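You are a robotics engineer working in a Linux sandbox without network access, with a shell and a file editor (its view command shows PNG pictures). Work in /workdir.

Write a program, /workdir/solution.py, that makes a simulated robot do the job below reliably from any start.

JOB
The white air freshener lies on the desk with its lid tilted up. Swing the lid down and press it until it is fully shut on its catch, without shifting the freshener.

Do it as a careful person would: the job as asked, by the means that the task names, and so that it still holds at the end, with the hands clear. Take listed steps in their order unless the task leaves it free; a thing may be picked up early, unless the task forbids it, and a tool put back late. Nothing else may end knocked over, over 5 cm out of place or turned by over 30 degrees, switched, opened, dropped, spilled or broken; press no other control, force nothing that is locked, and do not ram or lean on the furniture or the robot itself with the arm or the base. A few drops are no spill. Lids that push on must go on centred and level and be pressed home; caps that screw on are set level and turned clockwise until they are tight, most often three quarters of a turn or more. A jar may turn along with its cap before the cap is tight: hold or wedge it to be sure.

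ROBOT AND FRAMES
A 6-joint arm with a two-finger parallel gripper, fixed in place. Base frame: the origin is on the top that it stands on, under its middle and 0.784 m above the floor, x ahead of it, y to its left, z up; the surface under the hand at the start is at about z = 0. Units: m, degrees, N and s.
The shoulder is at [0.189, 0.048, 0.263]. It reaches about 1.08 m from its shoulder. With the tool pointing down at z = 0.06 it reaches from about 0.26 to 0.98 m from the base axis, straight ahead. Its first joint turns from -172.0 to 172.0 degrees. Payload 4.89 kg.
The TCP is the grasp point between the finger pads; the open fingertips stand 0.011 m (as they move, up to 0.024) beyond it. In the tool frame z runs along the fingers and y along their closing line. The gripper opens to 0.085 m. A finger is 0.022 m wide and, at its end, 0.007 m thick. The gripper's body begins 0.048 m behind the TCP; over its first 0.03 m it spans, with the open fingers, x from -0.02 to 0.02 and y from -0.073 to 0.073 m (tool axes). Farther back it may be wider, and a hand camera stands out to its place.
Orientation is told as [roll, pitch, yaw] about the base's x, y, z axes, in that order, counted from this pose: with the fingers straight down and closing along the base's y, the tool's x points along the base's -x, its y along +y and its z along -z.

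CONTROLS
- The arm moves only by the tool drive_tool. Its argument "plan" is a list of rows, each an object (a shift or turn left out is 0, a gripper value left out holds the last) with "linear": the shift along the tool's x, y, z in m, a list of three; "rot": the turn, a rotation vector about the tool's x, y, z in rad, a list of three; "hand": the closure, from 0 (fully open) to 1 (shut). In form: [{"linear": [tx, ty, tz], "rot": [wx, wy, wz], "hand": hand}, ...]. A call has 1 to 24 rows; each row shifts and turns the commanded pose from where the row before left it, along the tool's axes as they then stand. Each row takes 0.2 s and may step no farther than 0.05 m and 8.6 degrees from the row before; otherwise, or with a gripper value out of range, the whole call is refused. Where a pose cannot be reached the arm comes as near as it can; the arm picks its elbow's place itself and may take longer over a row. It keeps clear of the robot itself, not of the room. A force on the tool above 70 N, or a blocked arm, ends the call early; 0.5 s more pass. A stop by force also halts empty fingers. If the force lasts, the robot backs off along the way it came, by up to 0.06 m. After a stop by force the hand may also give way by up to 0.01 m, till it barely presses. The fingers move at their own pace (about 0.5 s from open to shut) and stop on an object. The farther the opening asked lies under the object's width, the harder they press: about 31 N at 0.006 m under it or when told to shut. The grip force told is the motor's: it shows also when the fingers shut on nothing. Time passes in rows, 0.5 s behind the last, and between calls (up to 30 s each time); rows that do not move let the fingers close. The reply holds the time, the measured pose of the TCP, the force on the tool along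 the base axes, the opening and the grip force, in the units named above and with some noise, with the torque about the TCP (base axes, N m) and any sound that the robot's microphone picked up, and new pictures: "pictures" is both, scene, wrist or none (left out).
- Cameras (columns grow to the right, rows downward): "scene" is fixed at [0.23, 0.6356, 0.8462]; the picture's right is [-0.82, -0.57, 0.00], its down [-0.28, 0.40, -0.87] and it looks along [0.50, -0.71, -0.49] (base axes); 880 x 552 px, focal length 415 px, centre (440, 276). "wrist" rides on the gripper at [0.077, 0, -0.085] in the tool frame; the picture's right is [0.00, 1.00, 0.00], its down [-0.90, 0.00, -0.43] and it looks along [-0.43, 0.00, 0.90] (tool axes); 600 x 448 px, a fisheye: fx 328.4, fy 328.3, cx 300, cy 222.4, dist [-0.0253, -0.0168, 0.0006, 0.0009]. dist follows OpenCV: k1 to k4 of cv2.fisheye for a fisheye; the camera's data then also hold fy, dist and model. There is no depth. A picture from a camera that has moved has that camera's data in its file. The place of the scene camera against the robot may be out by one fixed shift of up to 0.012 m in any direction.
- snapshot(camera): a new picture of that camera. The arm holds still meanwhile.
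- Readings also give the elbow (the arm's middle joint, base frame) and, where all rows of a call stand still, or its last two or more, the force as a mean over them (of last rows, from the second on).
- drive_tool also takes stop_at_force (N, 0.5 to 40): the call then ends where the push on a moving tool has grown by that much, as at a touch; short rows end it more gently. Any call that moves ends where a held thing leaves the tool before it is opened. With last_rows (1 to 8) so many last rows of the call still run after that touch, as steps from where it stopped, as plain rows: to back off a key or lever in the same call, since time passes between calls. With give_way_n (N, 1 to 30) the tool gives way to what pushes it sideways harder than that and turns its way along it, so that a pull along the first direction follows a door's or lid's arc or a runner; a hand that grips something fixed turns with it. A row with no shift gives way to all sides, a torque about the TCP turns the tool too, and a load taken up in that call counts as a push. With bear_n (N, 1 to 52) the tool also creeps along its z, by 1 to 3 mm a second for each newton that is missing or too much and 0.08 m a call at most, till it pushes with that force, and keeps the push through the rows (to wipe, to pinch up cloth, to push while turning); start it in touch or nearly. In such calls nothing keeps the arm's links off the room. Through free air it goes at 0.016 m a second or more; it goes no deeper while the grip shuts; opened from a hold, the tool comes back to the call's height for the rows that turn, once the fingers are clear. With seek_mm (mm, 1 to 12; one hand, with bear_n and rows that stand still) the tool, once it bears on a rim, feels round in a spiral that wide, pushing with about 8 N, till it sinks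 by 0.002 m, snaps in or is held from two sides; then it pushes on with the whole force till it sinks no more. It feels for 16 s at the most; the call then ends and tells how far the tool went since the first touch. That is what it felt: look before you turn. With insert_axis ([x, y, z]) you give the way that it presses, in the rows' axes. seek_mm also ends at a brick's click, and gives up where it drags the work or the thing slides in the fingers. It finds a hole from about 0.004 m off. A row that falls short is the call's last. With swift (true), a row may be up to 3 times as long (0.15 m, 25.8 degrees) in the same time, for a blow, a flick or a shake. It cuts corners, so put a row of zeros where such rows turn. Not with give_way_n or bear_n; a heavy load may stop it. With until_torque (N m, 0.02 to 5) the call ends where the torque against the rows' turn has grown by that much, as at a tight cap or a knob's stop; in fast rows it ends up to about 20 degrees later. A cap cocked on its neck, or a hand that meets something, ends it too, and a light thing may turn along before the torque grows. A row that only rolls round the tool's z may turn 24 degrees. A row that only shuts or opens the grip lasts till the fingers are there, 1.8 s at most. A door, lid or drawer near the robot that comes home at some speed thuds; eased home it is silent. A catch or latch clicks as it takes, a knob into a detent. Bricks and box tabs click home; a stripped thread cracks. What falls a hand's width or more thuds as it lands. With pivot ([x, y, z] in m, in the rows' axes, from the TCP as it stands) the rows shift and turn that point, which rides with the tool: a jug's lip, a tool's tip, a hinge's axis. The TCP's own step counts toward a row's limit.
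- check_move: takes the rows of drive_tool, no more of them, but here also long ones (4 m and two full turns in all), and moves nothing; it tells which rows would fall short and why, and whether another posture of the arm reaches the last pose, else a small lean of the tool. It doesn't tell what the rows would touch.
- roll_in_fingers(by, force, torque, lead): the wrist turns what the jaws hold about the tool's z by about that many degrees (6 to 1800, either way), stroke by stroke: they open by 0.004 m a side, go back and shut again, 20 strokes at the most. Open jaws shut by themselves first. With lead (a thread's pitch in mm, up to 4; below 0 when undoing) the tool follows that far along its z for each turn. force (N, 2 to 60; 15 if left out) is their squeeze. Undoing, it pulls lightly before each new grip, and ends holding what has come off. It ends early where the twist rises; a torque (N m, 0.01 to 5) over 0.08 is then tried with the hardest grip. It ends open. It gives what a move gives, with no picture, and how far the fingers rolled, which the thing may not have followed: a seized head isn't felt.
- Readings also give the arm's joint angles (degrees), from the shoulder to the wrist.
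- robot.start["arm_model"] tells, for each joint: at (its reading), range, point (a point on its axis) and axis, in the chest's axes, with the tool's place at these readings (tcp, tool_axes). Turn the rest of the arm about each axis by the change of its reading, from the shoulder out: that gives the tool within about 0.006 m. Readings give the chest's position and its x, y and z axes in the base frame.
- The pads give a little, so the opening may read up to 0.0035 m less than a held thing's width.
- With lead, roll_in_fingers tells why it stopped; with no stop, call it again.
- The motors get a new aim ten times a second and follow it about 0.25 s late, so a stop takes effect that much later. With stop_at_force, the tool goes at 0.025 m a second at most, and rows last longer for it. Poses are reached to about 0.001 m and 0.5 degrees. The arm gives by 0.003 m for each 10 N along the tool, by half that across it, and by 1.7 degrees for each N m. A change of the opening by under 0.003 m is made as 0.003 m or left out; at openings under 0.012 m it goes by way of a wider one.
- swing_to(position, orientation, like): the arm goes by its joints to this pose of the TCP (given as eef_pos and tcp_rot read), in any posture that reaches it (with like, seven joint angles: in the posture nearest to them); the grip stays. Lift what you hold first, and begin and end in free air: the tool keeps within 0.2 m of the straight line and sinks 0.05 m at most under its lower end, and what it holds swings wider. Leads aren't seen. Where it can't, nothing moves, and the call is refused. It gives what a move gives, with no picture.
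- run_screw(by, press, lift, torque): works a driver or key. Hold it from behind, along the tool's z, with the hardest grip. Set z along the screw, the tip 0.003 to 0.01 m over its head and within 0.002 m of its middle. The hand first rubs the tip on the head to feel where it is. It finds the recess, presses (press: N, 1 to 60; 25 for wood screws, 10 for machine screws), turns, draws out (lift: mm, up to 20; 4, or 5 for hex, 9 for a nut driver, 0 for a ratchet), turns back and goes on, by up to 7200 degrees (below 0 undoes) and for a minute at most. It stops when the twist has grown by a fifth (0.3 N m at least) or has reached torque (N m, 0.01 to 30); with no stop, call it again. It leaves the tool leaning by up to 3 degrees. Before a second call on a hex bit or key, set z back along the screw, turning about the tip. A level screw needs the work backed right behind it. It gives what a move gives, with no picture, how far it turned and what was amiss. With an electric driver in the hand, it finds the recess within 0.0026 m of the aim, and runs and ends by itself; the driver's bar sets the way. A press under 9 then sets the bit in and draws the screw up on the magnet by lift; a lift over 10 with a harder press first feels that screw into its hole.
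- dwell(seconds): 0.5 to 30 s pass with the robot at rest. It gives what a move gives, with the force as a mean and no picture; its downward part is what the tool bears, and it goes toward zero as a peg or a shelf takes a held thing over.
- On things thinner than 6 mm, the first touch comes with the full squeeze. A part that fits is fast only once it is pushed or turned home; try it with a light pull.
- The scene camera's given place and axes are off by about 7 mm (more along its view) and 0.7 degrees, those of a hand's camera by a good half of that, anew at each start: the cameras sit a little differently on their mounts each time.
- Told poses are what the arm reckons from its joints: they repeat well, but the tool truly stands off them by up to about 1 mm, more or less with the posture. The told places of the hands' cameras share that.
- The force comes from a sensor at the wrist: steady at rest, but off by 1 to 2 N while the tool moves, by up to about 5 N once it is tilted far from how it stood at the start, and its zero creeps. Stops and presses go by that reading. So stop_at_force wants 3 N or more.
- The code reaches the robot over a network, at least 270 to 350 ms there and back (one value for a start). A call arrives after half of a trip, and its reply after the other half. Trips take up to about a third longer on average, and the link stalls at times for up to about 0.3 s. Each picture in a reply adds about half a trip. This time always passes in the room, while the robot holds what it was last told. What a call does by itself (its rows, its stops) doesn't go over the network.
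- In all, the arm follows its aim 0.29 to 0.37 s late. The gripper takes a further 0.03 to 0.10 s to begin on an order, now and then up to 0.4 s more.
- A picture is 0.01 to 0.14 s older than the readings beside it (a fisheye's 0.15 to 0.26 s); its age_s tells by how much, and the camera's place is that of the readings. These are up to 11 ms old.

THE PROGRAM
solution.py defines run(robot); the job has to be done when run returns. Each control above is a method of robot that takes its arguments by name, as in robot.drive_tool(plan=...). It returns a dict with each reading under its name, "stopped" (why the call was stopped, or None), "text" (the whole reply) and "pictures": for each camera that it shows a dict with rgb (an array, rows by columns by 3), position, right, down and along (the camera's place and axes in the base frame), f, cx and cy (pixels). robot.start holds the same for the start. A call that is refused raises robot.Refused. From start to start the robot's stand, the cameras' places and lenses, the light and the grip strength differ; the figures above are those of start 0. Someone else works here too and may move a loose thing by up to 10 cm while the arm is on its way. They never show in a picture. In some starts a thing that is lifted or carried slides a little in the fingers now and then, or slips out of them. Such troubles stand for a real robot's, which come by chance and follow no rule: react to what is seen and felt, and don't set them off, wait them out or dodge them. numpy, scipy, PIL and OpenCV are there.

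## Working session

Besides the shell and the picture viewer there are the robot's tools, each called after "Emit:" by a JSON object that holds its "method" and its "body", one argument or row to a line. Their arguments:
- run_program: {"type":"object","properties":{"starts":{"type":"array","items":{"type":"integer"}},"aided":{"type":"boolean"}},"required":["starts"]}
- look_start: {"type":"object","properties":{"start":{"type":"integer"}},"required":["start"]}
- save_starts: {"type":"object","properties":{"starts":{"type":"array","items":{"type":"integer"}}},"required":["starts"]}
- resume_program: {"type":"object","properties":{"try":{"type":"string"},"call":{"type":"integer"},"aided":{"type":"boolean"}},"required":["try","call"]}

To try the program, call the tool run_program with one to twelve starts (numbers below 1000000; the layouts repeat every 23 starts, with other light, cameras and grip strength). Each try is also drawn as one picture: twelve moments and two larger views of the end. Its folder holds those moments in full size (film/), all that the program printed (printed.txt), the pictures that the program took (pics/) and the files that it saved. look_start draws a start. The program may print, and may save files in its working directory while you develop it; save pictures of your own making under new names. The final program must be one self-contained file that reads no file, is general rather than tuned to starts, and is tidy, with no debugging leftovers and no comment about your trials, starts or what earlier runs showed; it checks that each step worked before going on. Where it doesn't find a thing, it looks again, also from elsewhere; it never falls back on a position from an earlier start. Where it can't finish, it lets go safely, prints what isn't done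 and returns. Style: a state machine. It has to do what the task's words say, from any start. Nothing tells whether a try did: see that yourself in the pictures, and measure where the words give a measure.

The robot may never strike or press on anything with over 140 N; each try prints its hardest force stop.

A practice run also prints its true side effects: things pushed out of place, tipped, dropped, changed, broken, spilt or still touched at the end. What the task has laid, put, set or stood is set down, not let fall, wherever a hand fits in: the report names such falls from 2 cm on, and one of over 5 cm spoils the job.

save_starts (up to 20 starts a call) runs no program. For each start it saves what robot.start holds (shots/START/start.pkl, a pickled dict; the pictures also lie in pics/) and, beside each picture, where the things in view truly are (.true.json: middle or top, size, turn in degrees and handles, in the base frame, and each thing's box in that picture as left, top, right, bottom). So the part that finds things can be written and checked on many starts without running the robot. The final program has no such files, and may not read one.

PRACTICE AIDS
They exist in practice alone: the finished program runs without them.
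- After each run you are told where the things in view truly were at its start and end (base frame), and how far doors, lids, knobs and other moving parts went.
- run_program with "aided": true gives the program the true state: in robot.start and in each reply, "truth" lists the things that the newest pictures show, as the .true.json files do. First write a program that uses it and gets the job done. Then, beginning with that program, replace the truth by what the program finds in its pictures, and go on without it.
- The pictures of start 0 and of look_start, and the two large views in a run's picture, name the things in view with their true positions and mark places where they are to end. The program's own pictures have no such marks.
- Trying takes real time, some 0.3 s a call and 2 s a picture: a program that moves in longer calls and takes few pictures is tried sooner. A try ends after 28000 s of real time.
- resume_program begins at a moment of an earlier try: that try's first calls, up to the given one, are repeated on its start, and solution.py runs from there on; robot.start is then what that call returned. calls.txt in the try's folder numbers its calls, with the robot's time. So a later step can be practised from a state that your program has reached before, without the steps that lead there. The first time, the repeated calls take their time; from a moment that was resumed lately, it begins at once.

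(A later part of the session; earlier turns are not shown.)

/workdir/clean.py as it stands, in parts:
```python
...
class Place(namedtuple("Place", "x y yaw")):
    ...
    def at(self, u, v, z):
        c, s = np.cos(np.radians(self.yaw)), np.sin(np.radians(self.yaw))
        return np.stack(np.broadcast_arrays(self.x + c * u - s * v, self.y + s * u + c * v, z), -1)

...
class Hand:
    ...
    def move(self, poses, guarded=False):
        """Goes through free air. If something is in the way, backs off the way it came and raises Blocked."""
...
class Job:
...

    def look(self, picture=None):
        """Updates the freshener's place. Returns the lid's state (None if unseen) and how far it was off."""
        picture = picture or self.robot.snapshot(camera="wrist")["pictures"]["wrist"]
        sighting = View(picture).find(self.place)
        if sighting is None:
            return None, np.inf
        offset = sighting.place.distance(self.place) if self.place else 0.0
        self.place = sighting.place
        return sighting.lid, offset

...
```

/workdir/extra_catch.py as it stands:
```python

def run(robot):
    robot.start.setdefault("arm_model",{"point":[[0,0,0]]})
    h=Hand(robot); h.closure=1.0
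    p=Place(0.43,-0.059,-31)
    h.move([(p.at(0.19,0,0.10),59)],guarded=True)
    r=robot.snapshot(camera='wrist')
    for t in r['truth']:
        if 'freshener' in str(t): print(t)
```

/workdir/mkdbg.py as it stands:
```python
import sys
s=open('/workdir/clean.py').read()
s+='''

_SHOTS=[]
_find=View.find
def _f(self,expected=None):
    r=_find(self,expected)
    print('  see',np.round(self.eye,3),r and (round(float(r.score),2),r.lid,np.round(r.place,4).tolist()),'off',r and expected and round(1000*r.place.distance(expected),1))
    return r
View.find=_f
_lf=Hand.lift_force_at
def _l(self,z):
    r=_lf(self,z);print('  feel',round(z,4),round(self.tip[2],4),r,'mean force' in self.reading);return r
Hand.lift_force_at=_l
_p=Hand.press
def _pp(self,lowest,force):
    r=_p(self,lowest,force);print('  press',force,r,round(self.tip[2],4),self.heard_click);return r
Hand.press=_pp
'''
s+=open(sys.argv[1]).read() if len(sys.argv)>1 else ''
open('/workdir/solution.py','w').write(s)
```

Emit:
{"method": "run_program", "body": {
  "starts": [2001,3017,4133,5249,6365,7481,8597,9713,10829,11945,13061,14177]
}}

```text
start 2001: the program ran to its end; ended at 82 s after 24 calls; force stops 0; side effects: none; picture: runs/016_start2001/film.png
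truly, at the start (base frame, m): air freshener lid middle [0.508, 0.006, 0.163], turned to 92.0 degrees (shut 0.0, open 92.0); refill can middle [0.561, -0.025, 0.03], turned -121.0 degrees; gold candle middle [0.531, -0.182, 0.025], turned -126.0 degrees; air freshener lid catch middle [0.668, -0.087, 0.044], slid to -0.0 (shut 0.0, open 0.004); air freshener middle [0.58, -0.035, 0.034], turned -121.0 degrees; battery middle [0.638, -0.07, 0.027], turned 149.0 degrees; battery middle [0.655, -0.08, 0.027], turned 149.0 degrees
truly, at the end (base frame, m): air freshener lid middle [0.582, -0.036, 0.054], turned to -0.0 degrees (shut 0.0, open 92.0); air freshener middle [0.58, -0.035, 0.034], turned -121.0 degrees; gold candle middle [0.531, -0.182, 0.025], turned -126.0 degrees; socket switch middle [0.526, -0.38, 0.07], turned to -6.0 degrees (shut -6.0, open 6.0); gold candle middle [0.488, -0.344, 0.031], turned -115.0 degrees
truly, parts that move: air freshener lid turns from 0 (shut) to 92 (open) degrees: 92 at the start, -0 to 92 on the way, -0 at the end; air freshener lid catch slides from 0 (shut) to 4 (open) mm: -0 at the start, -0 to -0 on the way, -0 at the end; socket switch turns from -6 (shut) to 6 (open) degrees: -6 at the start, -6 to -6 on the way, -6 at the end; air freshener press arm slides from 0 (shut) to 4 (open) mm: -0 at the start, -0 to -0 on the way, -0 at the end
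The lid is shut on its catch. The freshener is where it was.

start 3017: the program ran to its end; ended at 82 s after 23 calls; force stops 0; side effects: none; picture: runs/016_start3017/film.png
truly, at the start (base frame, m): air freshener lid middle [0.437, -0.065, 0.163], turned to 92.0 degrees (shut 0.0, open 92.0)
truly, at the end (base frame, m): air freshener lid middle [0.512, -0.107, 0.054], turned to -0.0 degrees (shut 0.0, open 92.0); air freshener middle [0.51, -0.105, 0.034], turned -121.0 degrees; gold candle middle [0.46, -0.252, 0.025], turned -126.0 degrees; toy zebra middle [0.805, 0.066, 0.429], turned -162.0 degrees; small spray bottle trigger middle [0.75, 0.136, 0.18], turned to -0.0 degrees (shut 0.0, open 20.0); small spray bottle middle [0.742, 0.106, 0.112], turned -105.0 degrees; socket switch middle [0.455, -0.451, 0.07], turned to -6.0 degrees (shut -6.0, open 6.0); gold candle middle [0.417, -0.414, 0.031], turned -115.0 degrees
truly, parts that move: air freshener lid turns from 0 (shut) to 92 (open) degrees: 92 at the start, -0 to 92 on the way, -0 at the end; small spray bottle trigger turns from 0 (shut) to 20 (open) degrees: -0 at the start, -0 to -0 on the way, -0 at the end; socket switch turns from -6 (shut) to 6 (open) degrees: -6 at the start, -6 to -6 on the way, -6 at the end; air freshener lid catch slides from 0 (shut) to 4 (open) mm: -0 at the start, -0 to -0 on the way, -0 at the end; air freshener press arm slides from 0 (shut) to 4 (open) mm: -0 at the start, -0 to -0 on the way, -0 at the end
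The lid is shut on its catch. The freshener is where it was.

start 4133: the program ran to its end; ended at 81 s after 23 calls; force stops 0; side effects: none; picture: runs/016_start4133/film.png
truly, at the start (base frame, m): air freshener lid middle [0.473, -0.03, 0.163], turned to 92.0 degrees (shut 0.0, open 92.0)
truly, at the end (base frame, m): air freshener lid middle [0.547, -0.072, 0.054], turned to -0.0 degrees (shut 0.0, open 92.0); air freshener middle [0.545, -0.07, 0.034], turned -121.0 degrees; lid middle [0.852, 0.018, 0.21], turned -125.0 degrees; gold candle middle [0.496, -0.217, 0.025], turned -126.0 degrees; small spray bottle trigger middle [0.786, 0.171, 0.18], turned to -0.0 degrees (shut 0.0, open 20.0); small spray bottle middle [0.778, 0.141, 0.112], turned -105.0 degrees; water bottle middle [0.852, 0.018, 0.107], turned -125.0 degrees; socket switch middle [0.491, -0.416, 0.07], turned to -6.0 degrees (shut -6.0, open 6.0); gold candle middle [0.453, -0.379, 0.031], turned -115.0 degrees
truly, parts that move: air freshener lid turns from 0 (shut) to 92 (open) degrees: 92 at the start, -0 to 92 on the way, -0 at the end; small spray bottle trigger turns from 0 (shut) to 20 (open) degrees: -0 at the start, -0 to -0 on the way, -0 at the end; socket switch turns from -6 (shut) to 6 (open) degrees: -6 at the start, -6 to -6 on the way, -6 at the end; air freshener lid catch slides from 0 (shut) to 4 (open) mm: -0 at the start, -0 to -0 on the way, -0 at the end; air freshener press arm slides from 0 (shut) to 4 (open) mm: -0 at the start, -0 to -0 on the way, -0 at the end
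The lid is shut on its catch. The freshener is where it was.

start 5249: the program ran to its end; ended at 85 s after 25 calls; force stops 0; side effects: none; picture: runs/016_start5249/film.png
truly, at the start (base frame, m): air freshener lid middle [0.473, -0.03, 0.163], turned to 92.0 degrees (shut 0.0, open 92.0)
truly, at the end (base frame, m): air freshener lid middle [0.547, -0.072, 0.054], turned to -0.0 degrees (shut 0.0, open 92.0); air freshener middle [0.545, -0.07, 0.034], turned -121.0 degrees; gold candle middle [0.496, -0.217, 0.025], turned -126.0 degrees; small spray bottle middle [0.778, 0.142, 0.112], turned -105.0 degrees; water bottle middle [0.852, 0.018, 0.107], turned -125.0 degrees; socket switch middle [0.491, -0.416, 0.07], turned to -6.0 degrees (shut -6.0, open 6.0); gold candle middle [0.453, -0.379, 0.031], turned -115.0 degrees
truly, parts that move: air freshener lid turns from 0 (shut) to 92 (open) degrees: 92 at the start, -0 to 92 on the way, -0 at the end; socket switch turns from -6 (shut) to 6 (open) degrees: -6 at the start, -6 to -6 on the way, -6 at the end; air freshener lid catch slides from 0 (shut) to 4 (open) mm: -0 at the start, -0 to 1.8 on the way, 1.8 at the end; air freshener press arm slides from 0 (shut) to 4 (open) mm: -0 at the start, -0 to -0 on the way, -0 at the end
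The lid is shut on its catch. The freshener is where it was.

start 6365: the program ran to its end; ended at 79 s after 23 calls; force stops 0; side effects: none; picture: runs/016_start6365/film.png
truly, at the start (base frame, m): air freshener lid middle [0.473, -0.03, 0.163], turned to 92.0 degrees (shut 0.0, open 92.0); gold candle middle [0.496, -0.217, 0.025], turned -126.0 degrees; socket switch middle [0.491, -0.416, 0.07], turned to -6.0 degrees (shut -6.0, open 6.0); gold candle middle [0.453, -0.379, 0.031], turned -115.0 degrees; refill can middle [0.526, -0.06, 0.03], turned -121.0 degrees; air freshener middle [0.545, -0.07, 0.034], turned -121.0 degrees; air freshener lid catch middle [0.633, -0.123, 0.044], slid to -0.0 (shut 0.0, open 0.004); battery middle [0.603, -0.106, 0.027], turned 149.0 degrees; battery middle [0.62, -0.116, 0.027], turned 149.0 degrees; toy tiger middle [0.353, -0.422, 0.017], turned 114.0 degrees
truly, at the end (base frame, m): air freshener lid middle [0.547, -0.072, 0.054], turned to -0.0 degrees (shut 0.0, open 92.0); air freshener middle [0.545, -0.07, 0.034], turned -121.0 degrees; gold candle middle [0.496, -0.217, 0.025], turned -126.0 degrees; socket switch middle [0.491, -0.416, 0.07], turned to -6.0 degrees (shut -6.0, open 6.0); gold candle middle [0.453, -0.379, 0.031], turned -115.0 degrees
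truly, parts that move: air freshener lid turns from 0 (shut) to 92 (open) degrees: 92 at the start, -0 to 92 on the way, -0 at the end; socket switch turns from -6 (shut) to 6 (open) degrees: -6 at the start, -6 to -6 on the way, -6 at the end; air freshener lid catch slides from 0 (shut) to 4 (open) mm: -0 at the start, -0 to -0 on the way, -0 at the end; air freshener press arm slides from 0 (shut) to 4 (open) mm: -0 at the start, -0 to -0 on the way, -0 at the end
The lid is shut on its catch. The freshener is where it was.

start 7481: the program ran to its end; ended at 82 s after 24 calls; force stops 0; side effects: none; picture: runs/016_start7481/film.png
truly, at the start (base frame, m): air freshener lid middle [0.508, 0.006, 0.163], turned to 92.0 degrees (shut 0.0, open 92.0); refill can middle [0.561, -0.025, 0.03], turned -121.0 degrees; battery middle [0.638, -0.07, 0.027], turned 149.0 degrees; battery middle [0.655, -0.08, 0.027], turned 149.0 degrees; air freshener middle [0.58, -0.035, 0.034], turned -121.0 degrees; gold candle middle [0.531, -0.182, 0.025], turned -126.0 degrees
truly, at the end (base frame, m): air freshener lid middle [0.582, -0.036, 0.054], turned to -0.0 degrees (shut 0.0, open 92.0); air freshener middle [0.58, -0.035, 0.034], turned -121.0 degrees; gold candle middle [0.531, -0.182, 0.025], turned -126.0 degrees; socket switch middle [0.526, -0.38, 0.07], turned to -6.0 degrees (shut -6.0, open 6.0); gold candle middle [0.488, -0.344, 0.031], turned -115.0 degrees
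truly, parts that move: air freshener lid turns from 0 (shut) to 92 (open) degrees: 92 at the start, -0 to 92 on the way, -0 at the end; socket switch turns from -6 (shut) to 6 (open) degrees: -6 at the start, -6 to -6 on the way, -6 at the end; air freshener lid catch slides from 0 (shut) to 4 (open) mm: -0 at the start, -0 to -0 on the way, -0 at the end; air freshener press arm slides from 0 (shut) to 4 (open) mm: -0 at the start, -0 to -0 on the way, -0 at the end
The lid is shut on its catch. The freshener is where it was.

start 8597: the program ran to its end; ended at 85 s after 25 calls; force stops 0; side effects: none; picture: runs/016_start8597/film.png
truly, at the start (base frame, m): air freshener lid middle [0.473, -0.03, 0.163], turned to 92.0 degrees (shut 0.0, open 92.0)
truly, at the end (base frame, m): air freshener lid middle [0.547, -0.072, 0.054], turned to -0.0 degrees (shut 0.0, open 92.0); air freshener middle [0.545, -0.07, 0.034], turned -121.0 degrees; gold candle middle [0.496, -0.217, 0.025], turned -126.0 degrees; socket switch middle [0.491, -0.416, 0.07], turned to -6.0 degrees (shut -6.0, open 6.0); gold candle middle [0.453, -0.379, 0.031], turned -115.0 degrees
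truly, parts that move: air freshener lid turns from 0 (shut) to 92 (open) degrees: 92 at the start, -0 to 92 on the way, -0 at the end; socket switch turns from -6 (shut) to 6 (open) degrees: -6 at the start, -6 to -6 on the way, -6 at the end; air freshener lid catch slides from 0 (shut) to 4 (open) mm: -0 at the start, -0 to -0 on the way, -0 at the end; air freshener press arm slides from 0 (shut) to 4 (open) mm: -0 at the start, -0 to -0 on the way, -0 at the end
The lid is shut on its catch. The freshener is where it was.

start 9713: the program ran to its end; ended at 81 s after 23 calls; force stops 0; side effects: none; picture: runs/016_start9713/film.png
truly, at the start (base frame, m): air freshener lid middle [0.437, -0.065, 0.163], turned to 92.0 degrees (shut 0.0, open 92.0)
truly, at the end (base frame, m): air freshener lid middle [0.512, -0.107, 0.054], turned to -0.0 degrees (shut 0.0, open 92.0); air freshener middle [0.51, -0.105, 0.034], turned -121.0 degrees; gold candle middle [0.46, -0.252, 0.025], turned -126.0 degrees; toy zebra middle [0.805, 0.066, 0.429], turned -162.0 degrees; small spray bottle trigger middle [0.75, 0.136, 0.18], turned to -0.0 degrees (shut 0.0, open 20.0); small spray bottle middle [0.742, 0.106, 0.112], turned -105.0 degrees; socket switch middle [0.455, -0.451, 0.07], turned to -6.0 degrees (shut -6.0, open 6.0)
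truly, parts that move: air freshener lid turns from 0 (shut) to 92 (open) degrees: 92 at the start, -0 to 92 on the way, -0 at the end; small spray bottle trigger turns from 0 (shut) to 20 (open) degrees: -0 at the start, -0 to -0 on the way, -0 at the end; socket switch turns from -6 (shut) to 6 (open) degrees: -6 at the start, -6 to -6 on the way, -6 at the end; air freshener lid catch slides from 0 (shut) to 4 (open) mm: -0 at the start, -0 to -0 on the way, -0 at the end; air freshener press arm slides from 0 (shut) to 4 (open) mm: -0 at the start, -0 to -0 on the way, -0 at the end
The lid is shut on its catch. The freshener is where it was.

start 10829: the program ran to its end; ended at 86 s after 25 calls; force stops 0; side effects: none; picture: runs/016_start10829/film.png
truly, at the start (base frame, m): air freshener lid middle [0.473, -0.03, 0.163], turned to 92.0 degrees (shut 0.0, open 92.0); socket switch middle [0.491, -0.416, 0.07], turned to -6.0 degrees (shut -6.0, open 6.0); toy tiger middle [0.353, -0.422, 0.017], turned 114.0 degrees; artificial flower pot middle [0.169, -0.487, 0.093], turned -149.0 degrees; gold candle middle [0.453, -0.379, 0.031], turned -115.0 degrees
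truly, at the end (base frame, m): air freshener lid middle [0.547, -0.072, 0.054], turned to -0.0 degrees (shut 0.0, open 92.0); air freshener middle [0.545, -0.07, 0.034], turned -121.0 degrees; gold candle middle [0.496, -0.217, 0.025], turned -126.0 degrees; socket switch middle [0.491, -0.416, 0.07], turned to -6.0 degrees (shut -6.0, open 6.0); gold candle middle [0.453, -0.379, 0.031], turned -115.0 degrees
truly, parts that move: air freshener lid turns from 0 (shut) to 92 (open) degrees: 92 at the start, -0 to 92 on the way, -0 at the end; socket switch turns from -6 (shut) to 6 (open) degrees: -6 at the start, -6 to -6 on the way, -6 at the end; air freshener lid catch slides from 0 (shut) to 4 (open) mm: -0 at the start, -0 to -0 on the way, -0 at the end; air freshener press arm slides from 0 (shut) to 4 (open) mm: -0 at the start, -0 to -0 on the way, -0 at the end
The lid is shut on its catch. The freshener is where it was.

start 11945: the program ran to its end; ended at 90 s after 25 calls; force stops 0; side effects: none; picture: runs/016_start11945/film.png
truly, at the start (base frame, m): air freshener lid middle [0.473, -0.03, 0.163], turned to 92.0 degrees (shut 0.0, open 92.0); artificial flower pot middle [0.169, -0.487, 0.093], turned -149.0 degrees; socket switch middle [0.491, -0.416, 0.07], turned to -6.0 degrees (shut -6.0, open 6.0); toy tiger middle [0.353, -0.422, 0.017], turned 114.0 degrees; gold candle middle [0.453, -0.379, 0.031], turned -115.0 degrees
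truly, at the end (base frame, m): air freshener lid middle [0.547, -0.072, 0.054], turned to -0.0 degrees (shut 0.0, open 92.0); air freshener middle [0.545, -0.07, 0.034], turned -121.0 degrees; gold candle middle [0.496, -0.217, 0.025], turned -126.0 degrees; socket switch middle [0.491, -0.416, 0.07], turned to -6.0 degrees (shut -6.0, open 6.0); gold candle middle [0.453, -0.379, 0.031], turned -115.0 degrees
truly, parts that move: air freshener lid turns from 0 (shut) to 92 (open) degrees: 92 at the start, -0 to 92 on the way, -0 at the end; socket switch turns from -6 (shut) to 6 (open) degrees: -6 at the start, -6 to -6 on the way, -6 at the end; air freshener lid catch slides from 0 (shut) to 4 (open) mm: -0 at the start, -0 to -0 on the way, -0 at the end; air freshener press arm slides from 0 (shut) to 4 (open) mm: -0 at the start, -0 to -0 on the way, -0 at the end
The lid is shut on its catch. The freshener is where it was.

start 13061: the program ran to its end; ended at 80 s after 23 calls; force stops 0; side effects: none; picture: runs/016_start13061/film.png
truly, at the start (base frame, m): air freshener lid middle [0.473, -0.03, 0.163], turned to 92.0 degrees (shut 0.0, open 92.0); refill can middle [0.526, -0.06, 0.03], turned -121.0 degrees; air freshener middle [0.545, -0.07, 0.034], turned -121.0 degrees; air freshener press arm middle [0.591, -0.097, 0.025], slid to -0.0 (shut 0.0, open 0.004); battery middle [0.603, -0.106, 0.027], turned 149.0 degrees; battery middle [0.62, -0.116, 0.027], turned 149.0 degrees
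truly, at the end (base frame, m): air freshener lid middle [0.547, -0.072, 0.054], turned to -0.0 degrees (shut 0.0, open 92.0); air freshener middle [0.545, -0.07, 0.034], turned -121.0 degrees; gold candle middle [0.496, -0.217, 0.025], turned -126.0 degrees; socket switch middle [0.491, -0.416, 0.07], turned to -6.0 degrees (shut -6.0, open 6.0); gold candle middle [0.453, -0.379, 0.031], turned -115.0 degrees
truly, parts that move: air freshener lid turns from 0 (shut) to 92 (open) degrees: 92 at the start, -0 to 92 on the way, -0 at the end; air freshener press arm slides from 0 (shut) to 4 (open) mm: -0 at the start, -0 to -0 on the way, -0 at the end; socket switch turns from -6 (shut) to 6 (open) degrees: -6 at the start, -6 to -6 on the way, -6 at the end; air freshener lid catch slides from 0 (shut) to 4 (open) mm: -0 at the start, -0 to -0 on the way, -0 at the end
The lid is shut on its catch. The freshener is where it was.

start 14177: the program ran to its end; ended at 84 s after 24 calls; force stops 0; side effects: none; picture: runs/016_start14177/film.png
truly, at the start (base frame, m): air freshener lid middle [0.508, 0.006, 0.163], turned to 92.0 degrees (shut 0.0, open 92.0); lid middle [0.887, 0.053, 0.21], turned -125.0 degrees; refill can middle [0.561, -0.025, 0.03], turned -121.0 degrees; battery middle [0.638, -0.07, 0.027], turned 149.0 degrees; air freshener middle [0.58, -0.035, 0.034], turned -121.0 degrees; battery middle [0.655, -0.08, 0.027], turned 149.0 degrees
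truly, at the end (base frame, m): air freshener lid middle [0.582, -0.036, 0.054], turned to -0.0 degrees (shut 0.0, open 92.0); air freshener middle [0.58, -0.035, 0.034], turned -121.0 degrees; lid middle [0.887, 0.053, 0.21], turned -125.0 degrees; gold candle middle [0.531, -0.182, 0.025], turned -126.0 degrees; small spray bottle trigger middle [0.821, 0.207, 0.18], turned to -0.0 degrees (shut 0.0, open 20.0); small spray bottle middle [0.813, 0.177, 0.112], turned -105.0 degrees; water bottle middle [0.887, 0.053, 0.107], turned -125.0 degrees; socket switch middle [0.526, -0.38, 0.07], turned to -6.0 degrees (shut -6.0, open 6.0)
truly, parts that move: air freshener lid turns from 0 (shut) to 92 (open) degrees: 92 at the start, -0 to 92 on the way, -0 at the end; small spray bottle trigger turns from 0 (shut) to 20 (open) degrees: -0 at the start, -0 to -0 on the way, -0 at the end; socket switch turns from -6 (shut) to 6 (open) degrees: -6 at the start, -6 to -6 on the way, -6 at the end; air freshener lid catch slides from 0 (shut) to 4 (open) mm: -0 at the start, -0 to -0 on the way, -0 at the end; air freshener press arm slides from 0 (shut) to 4 (open) mm: -0 at the start, -0 to -0 on the way, -0 at the end
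The lid is shut on its catch. The freshener is where it was.
```

```bash
cd /workdir && python3 - <<'E'
s=open('clean.py').read()
def rep(a,b):
    global s
    assert s.count(a)==1,(a,s.count(a))
    s=s.replace(a,b)
rep("def look(self, picture=None):","def look(self):")
rep("picture = picture or self.robot.snapshot","picture = self.robot.snapshot")
open('clean.py','w').write(s)
E
sed -i 's/Place(0.43,-0.059,-31)/Place(0.465,-0.023,-31)/; s/p.at(0.19,0,0.10),59)\],guarded=True)/p.at(0.19,0,0.10),59)],guarded=True)/' extra_catch.py
cat >> extra_catch.py <<'E'
    for u,z in ((0.2,0.085),(0.17,0.12)):
        h.move([(p.at(u,0,z),59)],guarded=True)
        print([t for t in robot.snapshot(camera='wrist')['truth'] if 'catch' in t['name']])
E
python3 mkdbg.py extra_catch.py
```

```text
(no output)
```

Emit:
{"method": "resume_program", "body": {
  "try": "016_start5249",
  "call": 25,
  "aided": true
}}

```text
start 5249: the program ran to its end; ended at 102 s after 6 calls; force stops 0; side effects: none; picture: runs/017_start5249/film.png
truly, at the start (base frame, m): air freshener lid middle [0.473, -0.03, 0.163], turned to 92.0 degrees (shut 0.0, open 92.0)
truly, at the end (base frame, m): air freshener lid middle [0.547, -0.072, 0.054], turned to -0.0 degrees (shut 0.0, open 92.0); air freshener lid catch middle [0.633, -0.123, 0.044], slid to -0.0 (shut 0.0, open 0.004); air freshener middle [0.545, -0.07, 0.034], turned -121.0 degrees; refill can middle [0.526, -0.06, 0.03], turned -121.0 degrees; gold candle middle [0.496, -0.217, 0.025], turned -126.0 degrees; water bottle middle [0.852, 0.018, 0.107], turned -125.0 degrees; small spray bottle middle [0.778, 0.142, 0.112], turned -105.0 degrees; gold candle middle [0.453, -0.379, 0.031], turned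 -115.0 degrees; socket switch middle [0.491, -0.416, 0.07], turned to -6.0 degrees (shut -6.0, open 6.0); mug middle [0.905, 0.099, 0.048], turned 175.0 degrees; toy tiger middle [0.353, -0.422, 0.017], turned 114.0 degrees; refill can middle [0.792, 0.269, 0.071], turned -125.0 degrees
truly, parts that move: air freshener lid turns from 0 (shut) to 92 (open) degrees: 92 at the start, -0 to 92 on the way, -0 at the end; socket switch turns from -6 (shut) to 6 (open) degrees: -6 at the start, -6 to -6 on the way, -6 at the end; air freshener lid catch slides from 0 (shut) to 4 (open) mm: -0 at the start, -0 to -0 on the way, -0 at the end
{'name': 'air freshener lid', 'centre': [0.547, -0.072, 0.054], 'handles': [[0.627, -0.12, 0.058]], 'moves': 'turns', 'axis': [-0.51, -0.86, -0.02], 'pivot': [0.465, -0.023, 0.068], 'now': -0.0, 'shut_open': [0.0, 92.0]}
{'name': 'air freshener lid catch', 'centre': [0.633, -0.123, 0.044], 'handles': [[0.639, -0.127, 0.044]], 'moves': 'slides', 'axis': [-0.86, 0.51, 0.0], 'now': -0.0, 'shut_open': [0.0, 0.004]}
{'name': 'air freshener', 'centre': [0.545, -0.07, 0.034], 'size': [0.083, 0.068, 0.212], 'yaw': -121.0, 'tilt': 90, 'foot_top_z': [-0.001, 0.069]}
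[{'name': 'air freshener lid catch', 'centre': [0.633, -0.123, 0.044], 'handles': [[0.639, -0.127, 0.044]], 'moves': 'slides', 'axis': [-0.86, 0.51, 0.0], 'now': -0.0, 'shut_open': [0.0, 0.004]}]
[{'name': 'air freshener lid catch', 'centre': [0.633, -0.123, 0.044], 'handles': [[0.639, -0.127, 0.044]], 'moves': 'slides', 'axis': [-0.86, 0.51, 0.0], 'now': -0.0, 'shut_open': [0.0, 0.004]}]
```

```bash
cd /workdir && cp clean.py solution.py && tail -5 solution.py && grep -n "print\|open(\|truth" solution.py
```

```text
        print(f"Not done: {self.undone}.")


def run(robot):
    Job(robot).run()
320:                print(f"{state.name} was interrupted: {trouble}")
414:        print("The lid is shut on its catch.", "The freshener is where it was." if shift < 0.008 else
422:            print(f"The hand could not rise clear: {trouble}")
423:        print(f"Not done: {self.undone}.")
```

Emit:
{"method": "run_program", "body": {
  "starts": [20011,31337,45678,52002,67891,73105,88420,99173,123457,250001,517003,864209]
}}

```text
start 20011: the program ran to its end; ended at 85 s after 25 calls; force stops 0; side effects: none; picture: runs/018_start20011/film.png
truly, at the start (base frame, m): air freshener lid middle [0.437, -0.065, 0.163], turned to 92.0 degrees (shut 0.0, open 92.0); socket switch middle [0.455, -0.451, 0.07], turned to -6.0 degrees (shut -6.0, open 6.0); toy tiger middle [0.318, -0.458, 0.017], turned 114.0 degrees; artificial flower pot middle [0.133, -0.522, 0.093], turned -149.0 degrees; gold candle middle [0.417, -0.414, 0.031], turned -115.0 degrees; gold candle middle [0.46, -0.253, 0.025], turned -126.0 degrees
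truly, at the end (base frame, m): air freshener lid middle [0.512, -0.107, 0.054], turned to -0.0 degrees (shut 0.0, open 92.0); air freshener middle [0.51, -0.106, 0.034], turned -121.0 degrees; gold candle middle [0.46, -0.253, 0.025], turned -126.0 degrees; socket switch middle [0.455, -0.451, 0.07], turned to -6.0 degrees (shut -6.0, open 6.0); gold candle middle [0.417, -0.414, 0.031], turned -115.0 degrees
truly, parts that move: air freshener lid turns from 0 (shut) to 92 (open) degrees: 92 at the start, -0 to 92 on the way, -0 at the end; socket switch turns from -6 (shut) to 6 (open) degrees: -6 at the start, -6 to -6 on the way, -6 at the end; air freshener lid catch slides from 0 (shut) to 4 (open) mm: -0 at the start, -0 to -0 on the way, -0 at the end; air freshener press arm slides from 0 (shut) to 4 (open) mm: -0 at the start, -0 to -0 on the way, -0 at the end
The lid is shut on its catch. The freshener is where it was.

start 31337: the program ran to its end; ended at 81 s after 23 calls; force stops 0; side effects: none; picture: runs/018_start31337/film.png
truly, at the start (base frame, m): air freshener lid middle [0.473, -0.03, 0.163], turned to 92.0 degrees (shut 0.0, open 92.0); socket switch middle [0.491, -0.416, 0.07], turned to -6.0 degrees (shut -6.0, open 6.0); gold candle middle [0.496, -0.217, 0.025], turned -126.0 degrees; gold candle middle [0.453, -0.379, 0.031], turned -115.0 degrees; toy tiger middle [0.353, -0.422, 0.017], turned 114.0 degrees; artificial flower pot middle [0.169, -0.487, 0.093], turned -149.0 degrees
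truly, at the end (base frame, m): air freshener lid middle [0.547, -0.072, 0.054], turned to -0.0 degrees (shut 0.0, open 92.0); air freshener middle [0.545, -0.07, 0.034], turned -121.0 degrees; lid middle [0.852, 0.018, 0.21], turned -125.0 degrees; gold candle middle [0.496, -0.217, 0.025], turned -126.0 degrees; toy zebra middle [0.84, 0.101, 0.429], turned -162.0 degrees; small spray bottle trigger middle [0.786, 0.171, 0.18], turned to -0.0 degrees (shut 0.0, open 20.0); small spray bottle middle [0.778, 0.142, 0.112], turned -105.0 degrees; water bottle middle [0.852, 0.018, 0.107], turned -125.0 degrees; socket switch middle [0.491, -0.416, 0.07], turned to -6.0 degrees (shut -6.0, open 6.0); gold candle middle [0.453, -0.379, 0.031], turned -115.0 degrees
truly, parts that move: air freshener lid turns from 0 (shut) to 92 (open) degrees: 92 at the start, -0 to 92 on the way, -0 at the end; socket switch turns from -6 (shut) to 6 (open) degrees: -6 at the start, -6 to -6 on the way, -6 at the end; small spray bottle trigger turns from 0 (shut) to 20 (open) degrees: -0 at the start, -0 to -0 on the way, -0 at the end; air freshener lid catch slides from 0 (shut) to 4 (open) mm: -0 at the start, -0 to -0 on the way, -0 at the end; air freshener press arm slides from 0 (shut) to 4 (open) mm: -0 at the start, -0 to -0 on the way, -0 at the end
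The lid is shut on its catch. The freshener is where it was.

start 45678: the program ran to its end; ended at 83 s after 24 calls; force stops 0; side effects: none; picture: runs/018_start45678/film.png
truly, at the start (base frame, m): air freshener lid middle [0.508, 0.005, 0.163], turned to 92.0 degrees (shut 0.0, open 92.0); toy zebra middle [0.876, 0.136, 0.429], turned -162.0 degrees; small spray bottle trigger middle [0.821, 0.206, 0.18], turned to -0.0 degrees (shut 0.0, open 20.0); lid middle [0.887, 0.053, 0.21], turned -125.0 degrees; refill can middle [0.561, -0.025, 0.03], turned -121.0 degrees; air freshener middle [0.58, -0.035, 0.034], turned -121.0 degrees; battery middle [0.638, -0.07, 0.027], turned 149.0 degrees; battery middle [0.655, -0.08, 0.027], turned 149.0 degrees; small spray bottle middle [0.813, 0.177, 0.112], turned -105.0 degrees; tea tin middle [0.877, 0.099, 0.723], turned -127.0 degrees
truly, at the end (base frame, m): air freshener lid middle [0.582, -0.036, 0.054], turned to -0.0 degrees (shut 0.0, open 92.0); air freshener middle [0.58, -0.035, 0.034], turned -121.0 degrees; lid middle [0.887, 0.053, 0.21], turned -125.0 degrees; gold candle middle [0.531, -0.182, 0.025], turned -126.0 degrees; toy zebra middle [0.876, 0.136, 0.429], turned -162.0 degrees; small spray bottle trigger middle [0.821, 0.206, 0.18], turned to -0.0 degrees (shut 0.0, open 20.0); small spray bottle middle [0.813, 0.177, 0.112], turned -105.0 degrees; water bottle middle [0.887, 0.053, 0.107], turned -125.0 degrees; socket switch middle [0.526, -0.38, 0.07], turned to -6.0 degrees (shut -6.0, open 6.0)
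truly, parts that move: air freshener lid turns from 0 (shut) to 92 (open) degrees: 92 at the start, -0 to 92 on the way, -0 at the end; small spray bottle trigger turns from 0 (shut) to 20 (open) degrees: -0 at the start, -0 to -0 on the way, -0 at the end; socket switch turns from -6 (shut) to 6 (open) degrees: -6 at the start, -6 to -6 on the way, -6 at the end; air freshener lid catch slides from 0 (shut) to 4 (open) mm: -0 at the start, -0 to -0 on the way, -0 at the end
The lid is shut on its catch. The freshener is where it was.

start 52002: the program ran to its end; ended at 84 s after 24 calls; force stops 0; side effects: none; picture: runs/018_start52002/film.png
truly, at the start (base frame, m): air freshener lid middle [0.473, -0.03, 0.163], turned to 92.0 degrees (shut 0.0, open 92.0); socket switch middle [0.491, -0.416, 0.07], turned to -6.0 degrees (shut -6.0, open 6.0); toy tiger middle [0.353, -0.422, 0.017], turned 114.0 degrees; gold candle middle [0.453, -0.379, 0.031], turned -115.0 degrees; artificial flower pot middle [0.169, -0.487, 0.093], turned -149.0 degrees
truly, at the end (base frame, m): air freshener lid middle [0.547, -0.072, 0.054], turned to -0.0 degrees (shut 0.0, open 92.0); air freshener middle [0.545, -0.07, 0.034], turned -121.0 degrees; gold candle middle [0.496, -0.217, 0.025], turned -126.0 degrees; socket switch middle [0.491, -0.416, 0.07], turned to -6.0 degrees (shut -6.0, open 6.0); gold candle middle [0.453, -0.379, 0.031], turned -115.0 degrees
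truly, parts that move: air freshener lid turns from 0 (shut) to 92 (open) degrees: 92 at the start, -0 to 92 on the way, -0 at the end; socket switch turns from -6 (shut) to 6 (open) degrees: -6 at the start, -6 to -6 on the way, -6 at the end; air freshener lid catch slides from 0 (shut) to 4 (open) mm: -0 at the start, -0 to -0 on the way, -0 at the end; air freshener press arm slides from 0 (shut) to 4 (open) mm: -0 at the start, -0 to -0 on the way, -0 at the end
The lid is shut on its catch. The freshener is where it was.

start 67891: the program ran to its end; ended at 88 s after 25 calls; force stops 0; side effects: none; picture: runs/018_start67891/film.png
truly, at the start (base frame, m): air freshener lid middle [0.473, -0.03, 0.163], turned to 92.0 degrees (shut 0.0, open 92.0)
truly, at the end (base frame, m): air freshener lid middle [0.547, -0.072, 0.054], turned to -0.0 degrees (shut 0.0, open 92.0); air freshener middle [0.545, -0.07, 0.034], turned -121.0 degrees; gold candle middle [0.496, -0.217, 0.025], turned -126.0 degrees; socket switch middle [0.491, -0.416, 0.07], turned to -6.0 degrees (shut -6.0, open 6.0); gold candle middle [0.453, -0.379, 0.031], turned -115.0 degrees
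truly, parts that move: air freshener lid turns from 0 (shut) to 92 (open) degrees: 92 at the start, -0 to 92 on the way, -0 at the end; socket switch turns from -6 (shut) to 6 (open) degrees: -6 at the start, -6 to -6 on the way, -6 at the end; air freshener lid catch slides from 0 (shut) to 4 (open) mm: -0 at the start, -0 to -0 on the way, -0 at the end; air freshener press arm slides from 0 (shut) to 4 (open) mm: -0 at the start, -0 to -0 on the way, -0 at the end
The lid is shut on its catch. The freshener is where it was.

start 73105: the program ran to its end; ended at 81 s after 23 calls; force stops 0; side effects: none; picture: runs/018_start73105/film.png
truly, at the start (base frame, m): air freshener lid middle [0.473, -0.03, 0.163], turned to 92.0 degrees (shut 0.0, open 92.0); refill can middle [0.526, -0.061, 0.03], turned -121.0 degrees
truly, at the end (base frame, m): air freshener lid middle [0.547, -0.072, 0.054], turned to -0.0 degrees (shut 0.0, open 92.0); air freshener middle [0.545, -0.07, 0.034], turned -121.0 degrees; gold candle middle [0.496, -0.217, 0.025], turned -126.0 degrees; socket switch middle [0.491, -0.416, 0.07], turned to -6.0 degrees (shut -6.0, open 6.0); gold candle middle [0.453, -0.379, 0.031], turned -115.0 degrees
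truly, parts that move: air freshener lid turns from 0 (shut) to 92 (open) degrees: 92 at the start, -0 to 92 on the way, -0 at the end; socket switch turns from -6 (shut) to 6 (open) degrees: -6 at the start, -6 to -6 on the way, -6 at the end; air freshener lid catch slides from 0 (shut) to 4 (open) mm: -0 at the start, -0 to -0 on the way, -0 at the end; air freshener press arm slides from 0 (shut) to 4 (open) mm: -0 at the start, -0 to -0 on the way, -0 at the end
The lid is shut on its catch. The freshener is where it was.

start 88420: the program ran to its end; ended at 83 s after 23 calls; force stops 0; side effects: none; picture: runs/018_start88420/film.png
truly, at the start (base frame, m): air freshener lid middle [0.473, -0.03, 0.163], turned to 92.0 degrees (shut 0.0, open 92.0)
truly, at the end (base frame, m): air freshener lid middle [0.547, -0.072, 0.054], turned to -0.0 degrees (shut 0.0, open 92.0); air freshener middle [0.545, -0.07, 0.034], turned -121.0 degrees; gold candle middle [0.496, -0.217, 0.025], turned -126.0 degrees; socket switch middle [0.491, -0.416, 0.07], turned to -6.0 degrees (shut -6.0, open 6.0); gold candle middle [0.453, -0.379, 0.031], turned -115.0 degrees
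truly, parts that move: air freshener lid turns from 0 (shut) to 92 (open) degrees: 92 at the start, -0 to 92 on the way, -0 at the end; air freshener lid catch slides from 0 (shut) to 4 (open) mm: -0 at the start, -0 to -0 on the way, -0 at the end; air freshener press arm slides from 0 (shut) to 4 (open) mm: -0 at the start, -0 to -0 on the way, -0 at the end; socket switch turns from -6 (shut) to 6 (open) degrees: -6 at the start, -6 to -6 on the way, -6 at the end
The lid is shut on its catch. The freshener is where it was.

start 99173: the program ran to its end; ended at 87 s after 24 calls; force stops 0; side effects: none; picture: runs/018_start99173/film.png
truly, at the start (base frame, m): air freshener lid middle [0.473, -0.03, 0.163], turned to 92.0 degrees (shut 0.0, open 92.0); socket switch middle [0.491, -0.416, 0.07], turned to -6.0 degrees (shut -6.0, open 6.0); gold candle middle [0.453, -0.379, 0.031], turned -115.0 degrees; toy tiger middle [0.353, -0.422, 0.017], turned 114.0 degrees
truly, at the end (base frame, m): air freshener lid middle [0.547, -0.072, 0.054], turned to -0.0 degrees (shut 0.0, open 92.0); air freshener middle [0.545, -0.07, 0.034], turned -121.0 degrees; gold candle middle [0.496, -0.217, 0.025], turned -126.0 degrees; socket switch middle [0.491, -0.416, 0.07], turned to -6.0 degrees (shut -6.0, open 6.0); gold candle middle [0.453, -0.379, 0.031], turned -115.0 degrees
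truly, parts that move: air freshener lid turns from 0 (shut) to 92 (open) degrees: 92 at the start, -0 to 92 on the way, -0 at the end; socket switch turns from -6 (shut) to 6 (open) degrees: -6 at the start, -6 to -6 on the way, -6 at the end; air freshener lid catch slides from 0 (shut) to 4 (open) mm: -0 at the start, -0 to -0 on the way, -0 at the end; air freshener press arm slides from 0 (shut) to 4 (open) mm: -0 at the start, -0 to -0 on the way, -0 at the end
The lid is shut on its catch. The freshener is where it was.

start 123457: the program ran to its end; ended at 81 s after 23 calls; force stops 0; side effects: none; picture: runs/018_start123457/film.png
truly, at the start (base frame, m): air freshener lid middle [0.473, -0.03, 0.163], turned to 92.0 degrees (shut 0.0, open 92.0); gold candle middle [0.496, -0.217, 0.025], turned -126.0 degrees; socket switch middle [0.491, -0.416, 0.07], turned to -6.0 degrees (shut -6.0, open 6.0)
truly, at the end (base frame, m): air freshener lid middle [0.547, -0.072, 0.054], turned to -0.0 degrees (shut 0.0, open 92.0); air freshener middle [0.545, -0.07, 0.034], turned -121.0 degrees; gold candle middle [0.496, -0.217, 0.025], turned -126.0 degrees; toy zebra middle [0.84, 0.101, 0.429], turned -162.0 degrees; small spray bottle trigger middle [0.786, 0.171, 0.18], turned to -0.0 degrees (shut 0.0, open 20.0); small spray bottle middle [0.778, 0.142, 0.112], turned -105.0 degrees; socket switch middle [0.491, -0.416, 0.07], turned to -6.0 degrees (shut -6.0, open 6.0); gold candle middle [0.453, -0.379, 0.031], turned -115.0 degrees
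truly, parts that move: air freshener lid turns from 0 (shut) to 92 (open) degrees: 92 at the start, -0 to 92 on the way, -0 at the end; socket switch turns from -6 (shut) to 6 (open) degrees: -6 at the start, -6 to -6 on the way, -6 at the end; small spray bottle trigger turns from 0 (shut) to 20 (open) degrees: -0 at the start, -0 to -0 on the way, -0 at the end; air freshener lid catch slides from 0 (shut) to 4 (open) mm: -0 at the start, -0 to -0 on the way, -0 at the end; air freshener press arm slides from 0 (shut) to 4 (open) mm: -0 at the start, -0 to -0 on the way, -0 at the end
The lid is shut on its catch. The freshener is where it was.

start 250001: the program ran to its end; ended at 81 s after 23 calls; force stops 0; side effects: none; picture: runs/018_start250001/film.png
truly, at the start (base frame, m): air freshener lid middle [0.473, -0.03, 0.163], turned to 92.0 degrees (shut 0.0, open 92.0); socket switch middle [0.491, -0.416, 0.07], turned to -6.0 degrees (shut -6.0, open 6.0)
truly, at the end (base frame, m): air freshener lid middle [0.547, -0.072, 0.054], turned to -0.0 degrees (shut 0.0, open 92.0); air freshener middle [0.545, -0.07, 0.034], turned -121.0 degrees; gold candle middle [0.496, -0.217, 0.025], turned -126.0 degrees; socket switch middle [0.491, -0.416, 0.07], turned to -6.0 degrees (shut -6.0, open 6.0); gold candle middle [0.453, -0.379, 0.031], turned -115.0 degrees
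truly, parts that move: air freshener lid turns from 0 (shut) to 92 (open) degrees: 92 at the start, -0 to 92 on the way, -0 at the end; socket switch turns from -6 (shut) to 6 (open) degrees: -6 at the start, -6 to -6 on the way, -6 at the end; air freshener lid catch slides from 0 (shut) to 4 (open) mm: -0 at the start, -0 to -0 on the way, -0 at the end; air freshener press arm slides from 0 (shut) to 4 (open) mm: -0 at the start, -0 to -0 on the way, -0 at the end
The lid is shut on its catch. The freshener is where it was.

start 517003: the program ran to its end; ended at 85 s after 24 calls; force stops 0; side effects: none; picture: runs/018_start517003/film.png
truly, at the start (base frame, m): air freshener lid middle [0.508, 0.006, 0.163], turned to 92.0 degrees (shut 0.0, open 92.0)
truly, at the end (base frame, m): air freshener lid middle [0.582, -0.036, 0.054], turned to -0.0 degrees (shut 0.0, open 92.0); air freshener middle [0.58, -0.035, 0.034], turned -121.0 degrees; gold candle middle [0.531, -0.182, 0.025], turned -126.0 degrees; socket switch middle [0.526, -0.38, 0.07], turned to -6.0 degrees (shut -6.0, open 6.0)
truly, parts that move: air freshener lid turns from 0 (shut) to 92 (open) degrees: 92 at the start, -0 to 92 on the way, -0 at the end; air freshener lid catch slides from 0 (shut) to 4 (open) mm: -0 at the start, -0 to -0 on the way, -0 at the end; air freshener press arm slides from 0 (shut) to 4 (open) mm: -0 at the start, -0 to -0 on the way, -0 at the end; socket switch turns from -6 (shut) to 6 (open) degrees: -6 at the start, -6 to -6 on the way, -6 at the end
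The lid is shut on its catch. The freshener is where it was.

start 864209: the program ran to its end; ended at 80 s after 23 calls; force stops 0; side effects: none; picture: runs/018_start864209/film.png
truly, at the start (base frame, m): air freshener lid middle [0.437, -0.065, 0.163], turned to 92.0 degrees (shut 0.0, open 92.0); socket switch middle [0.455, -0.451, 0.07], turned to -6.0 degrees (shut -6.0, open 6.0)
truly, at the end (base frame, m): air freshener lid middle [0.512, -0.107, 0.054], turned to -0.0 degrees (shut 0.0, open 92.0); air freshener middle [0.51, -0.105, 0.034], turned -121.0 degrees; gold candle middle [0.46, -0.252, 0.025], turned -126.0 degrees; socket switch middle [0.455, -0.451, 0.07], turned to -6.0 degrees (shut -6.0, open 6.0); gold candle middle [0.417, -0.414, 0.031], turned -115.0 degrees
truly, parts that move: air freshener lid turns from 0 (shut) to 92 (open) degrees: 92 at the start, -0 to 92 on the way, -0 at the end; socket switch turns from -6 (shut) to 6 (open) degrees: -6 at the start, -6 to -6 on the way, -6 at the end; air freshener lid catch slides from 0 (shut) to 4 (open) mm: -0 at the start, -0 to -0 on the way, -0 at the end; air freshener press arm slides from 0 (shut) to 4 (open) mm: -0 at the start, -0 to -0 on the way, -0 at the end
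The lid is shut on its catch. The freshener is where it was.
```

View /workdir/runs/018_start517003/film.png

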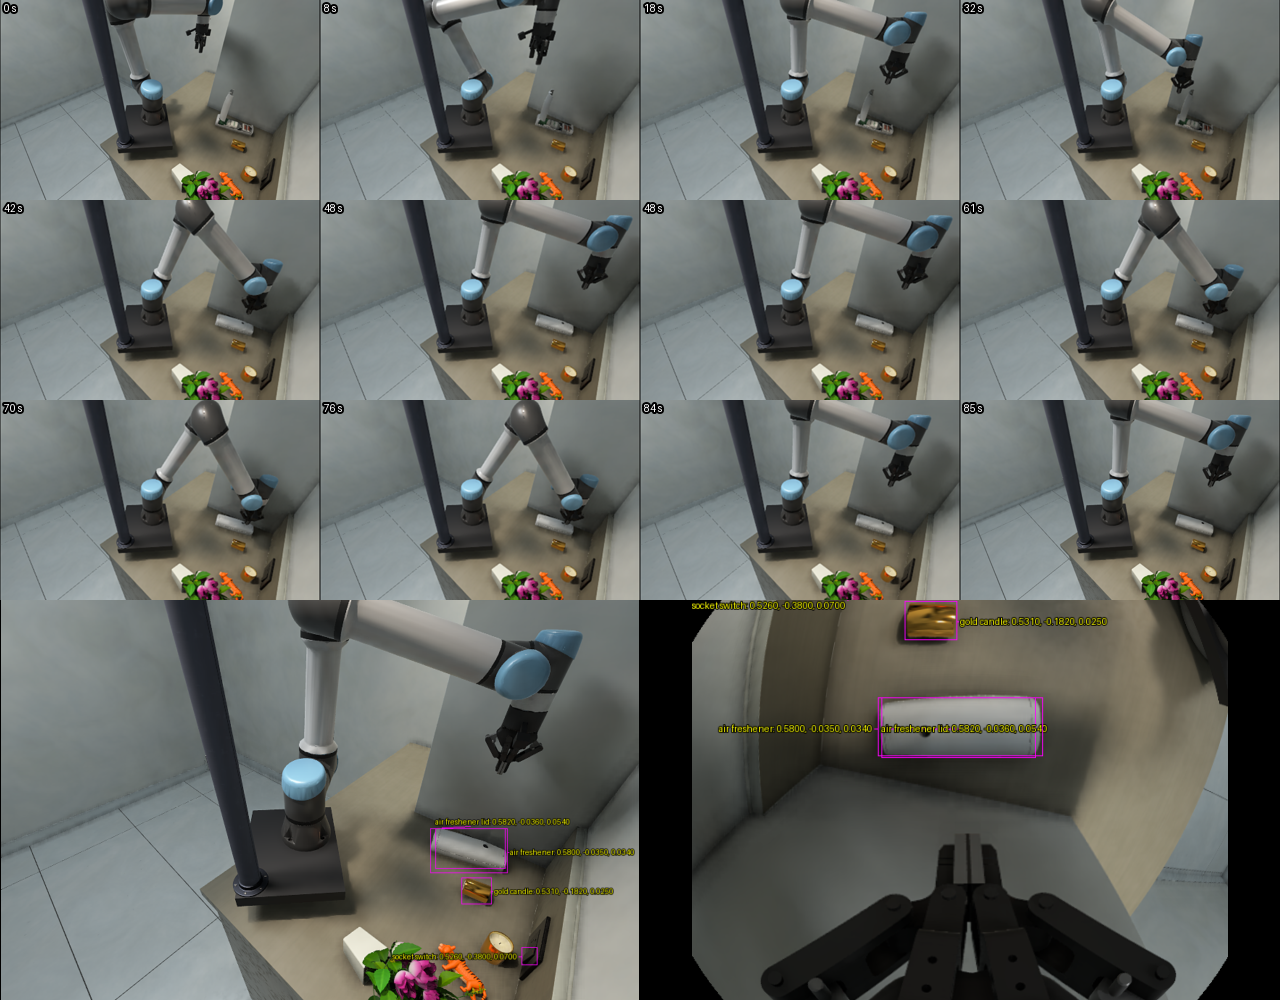

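```bash
cd /workdir && cmp solution.py clean.py && cmp solution.py runs/018_start517003/solution.py && echo "final file is the one tried" && cat runs/018_start*/printed.txt | sort | uniq -c
```

```text
final file is the one tried
     12 The lid is shut on its catch. The freshener is where it was.
```

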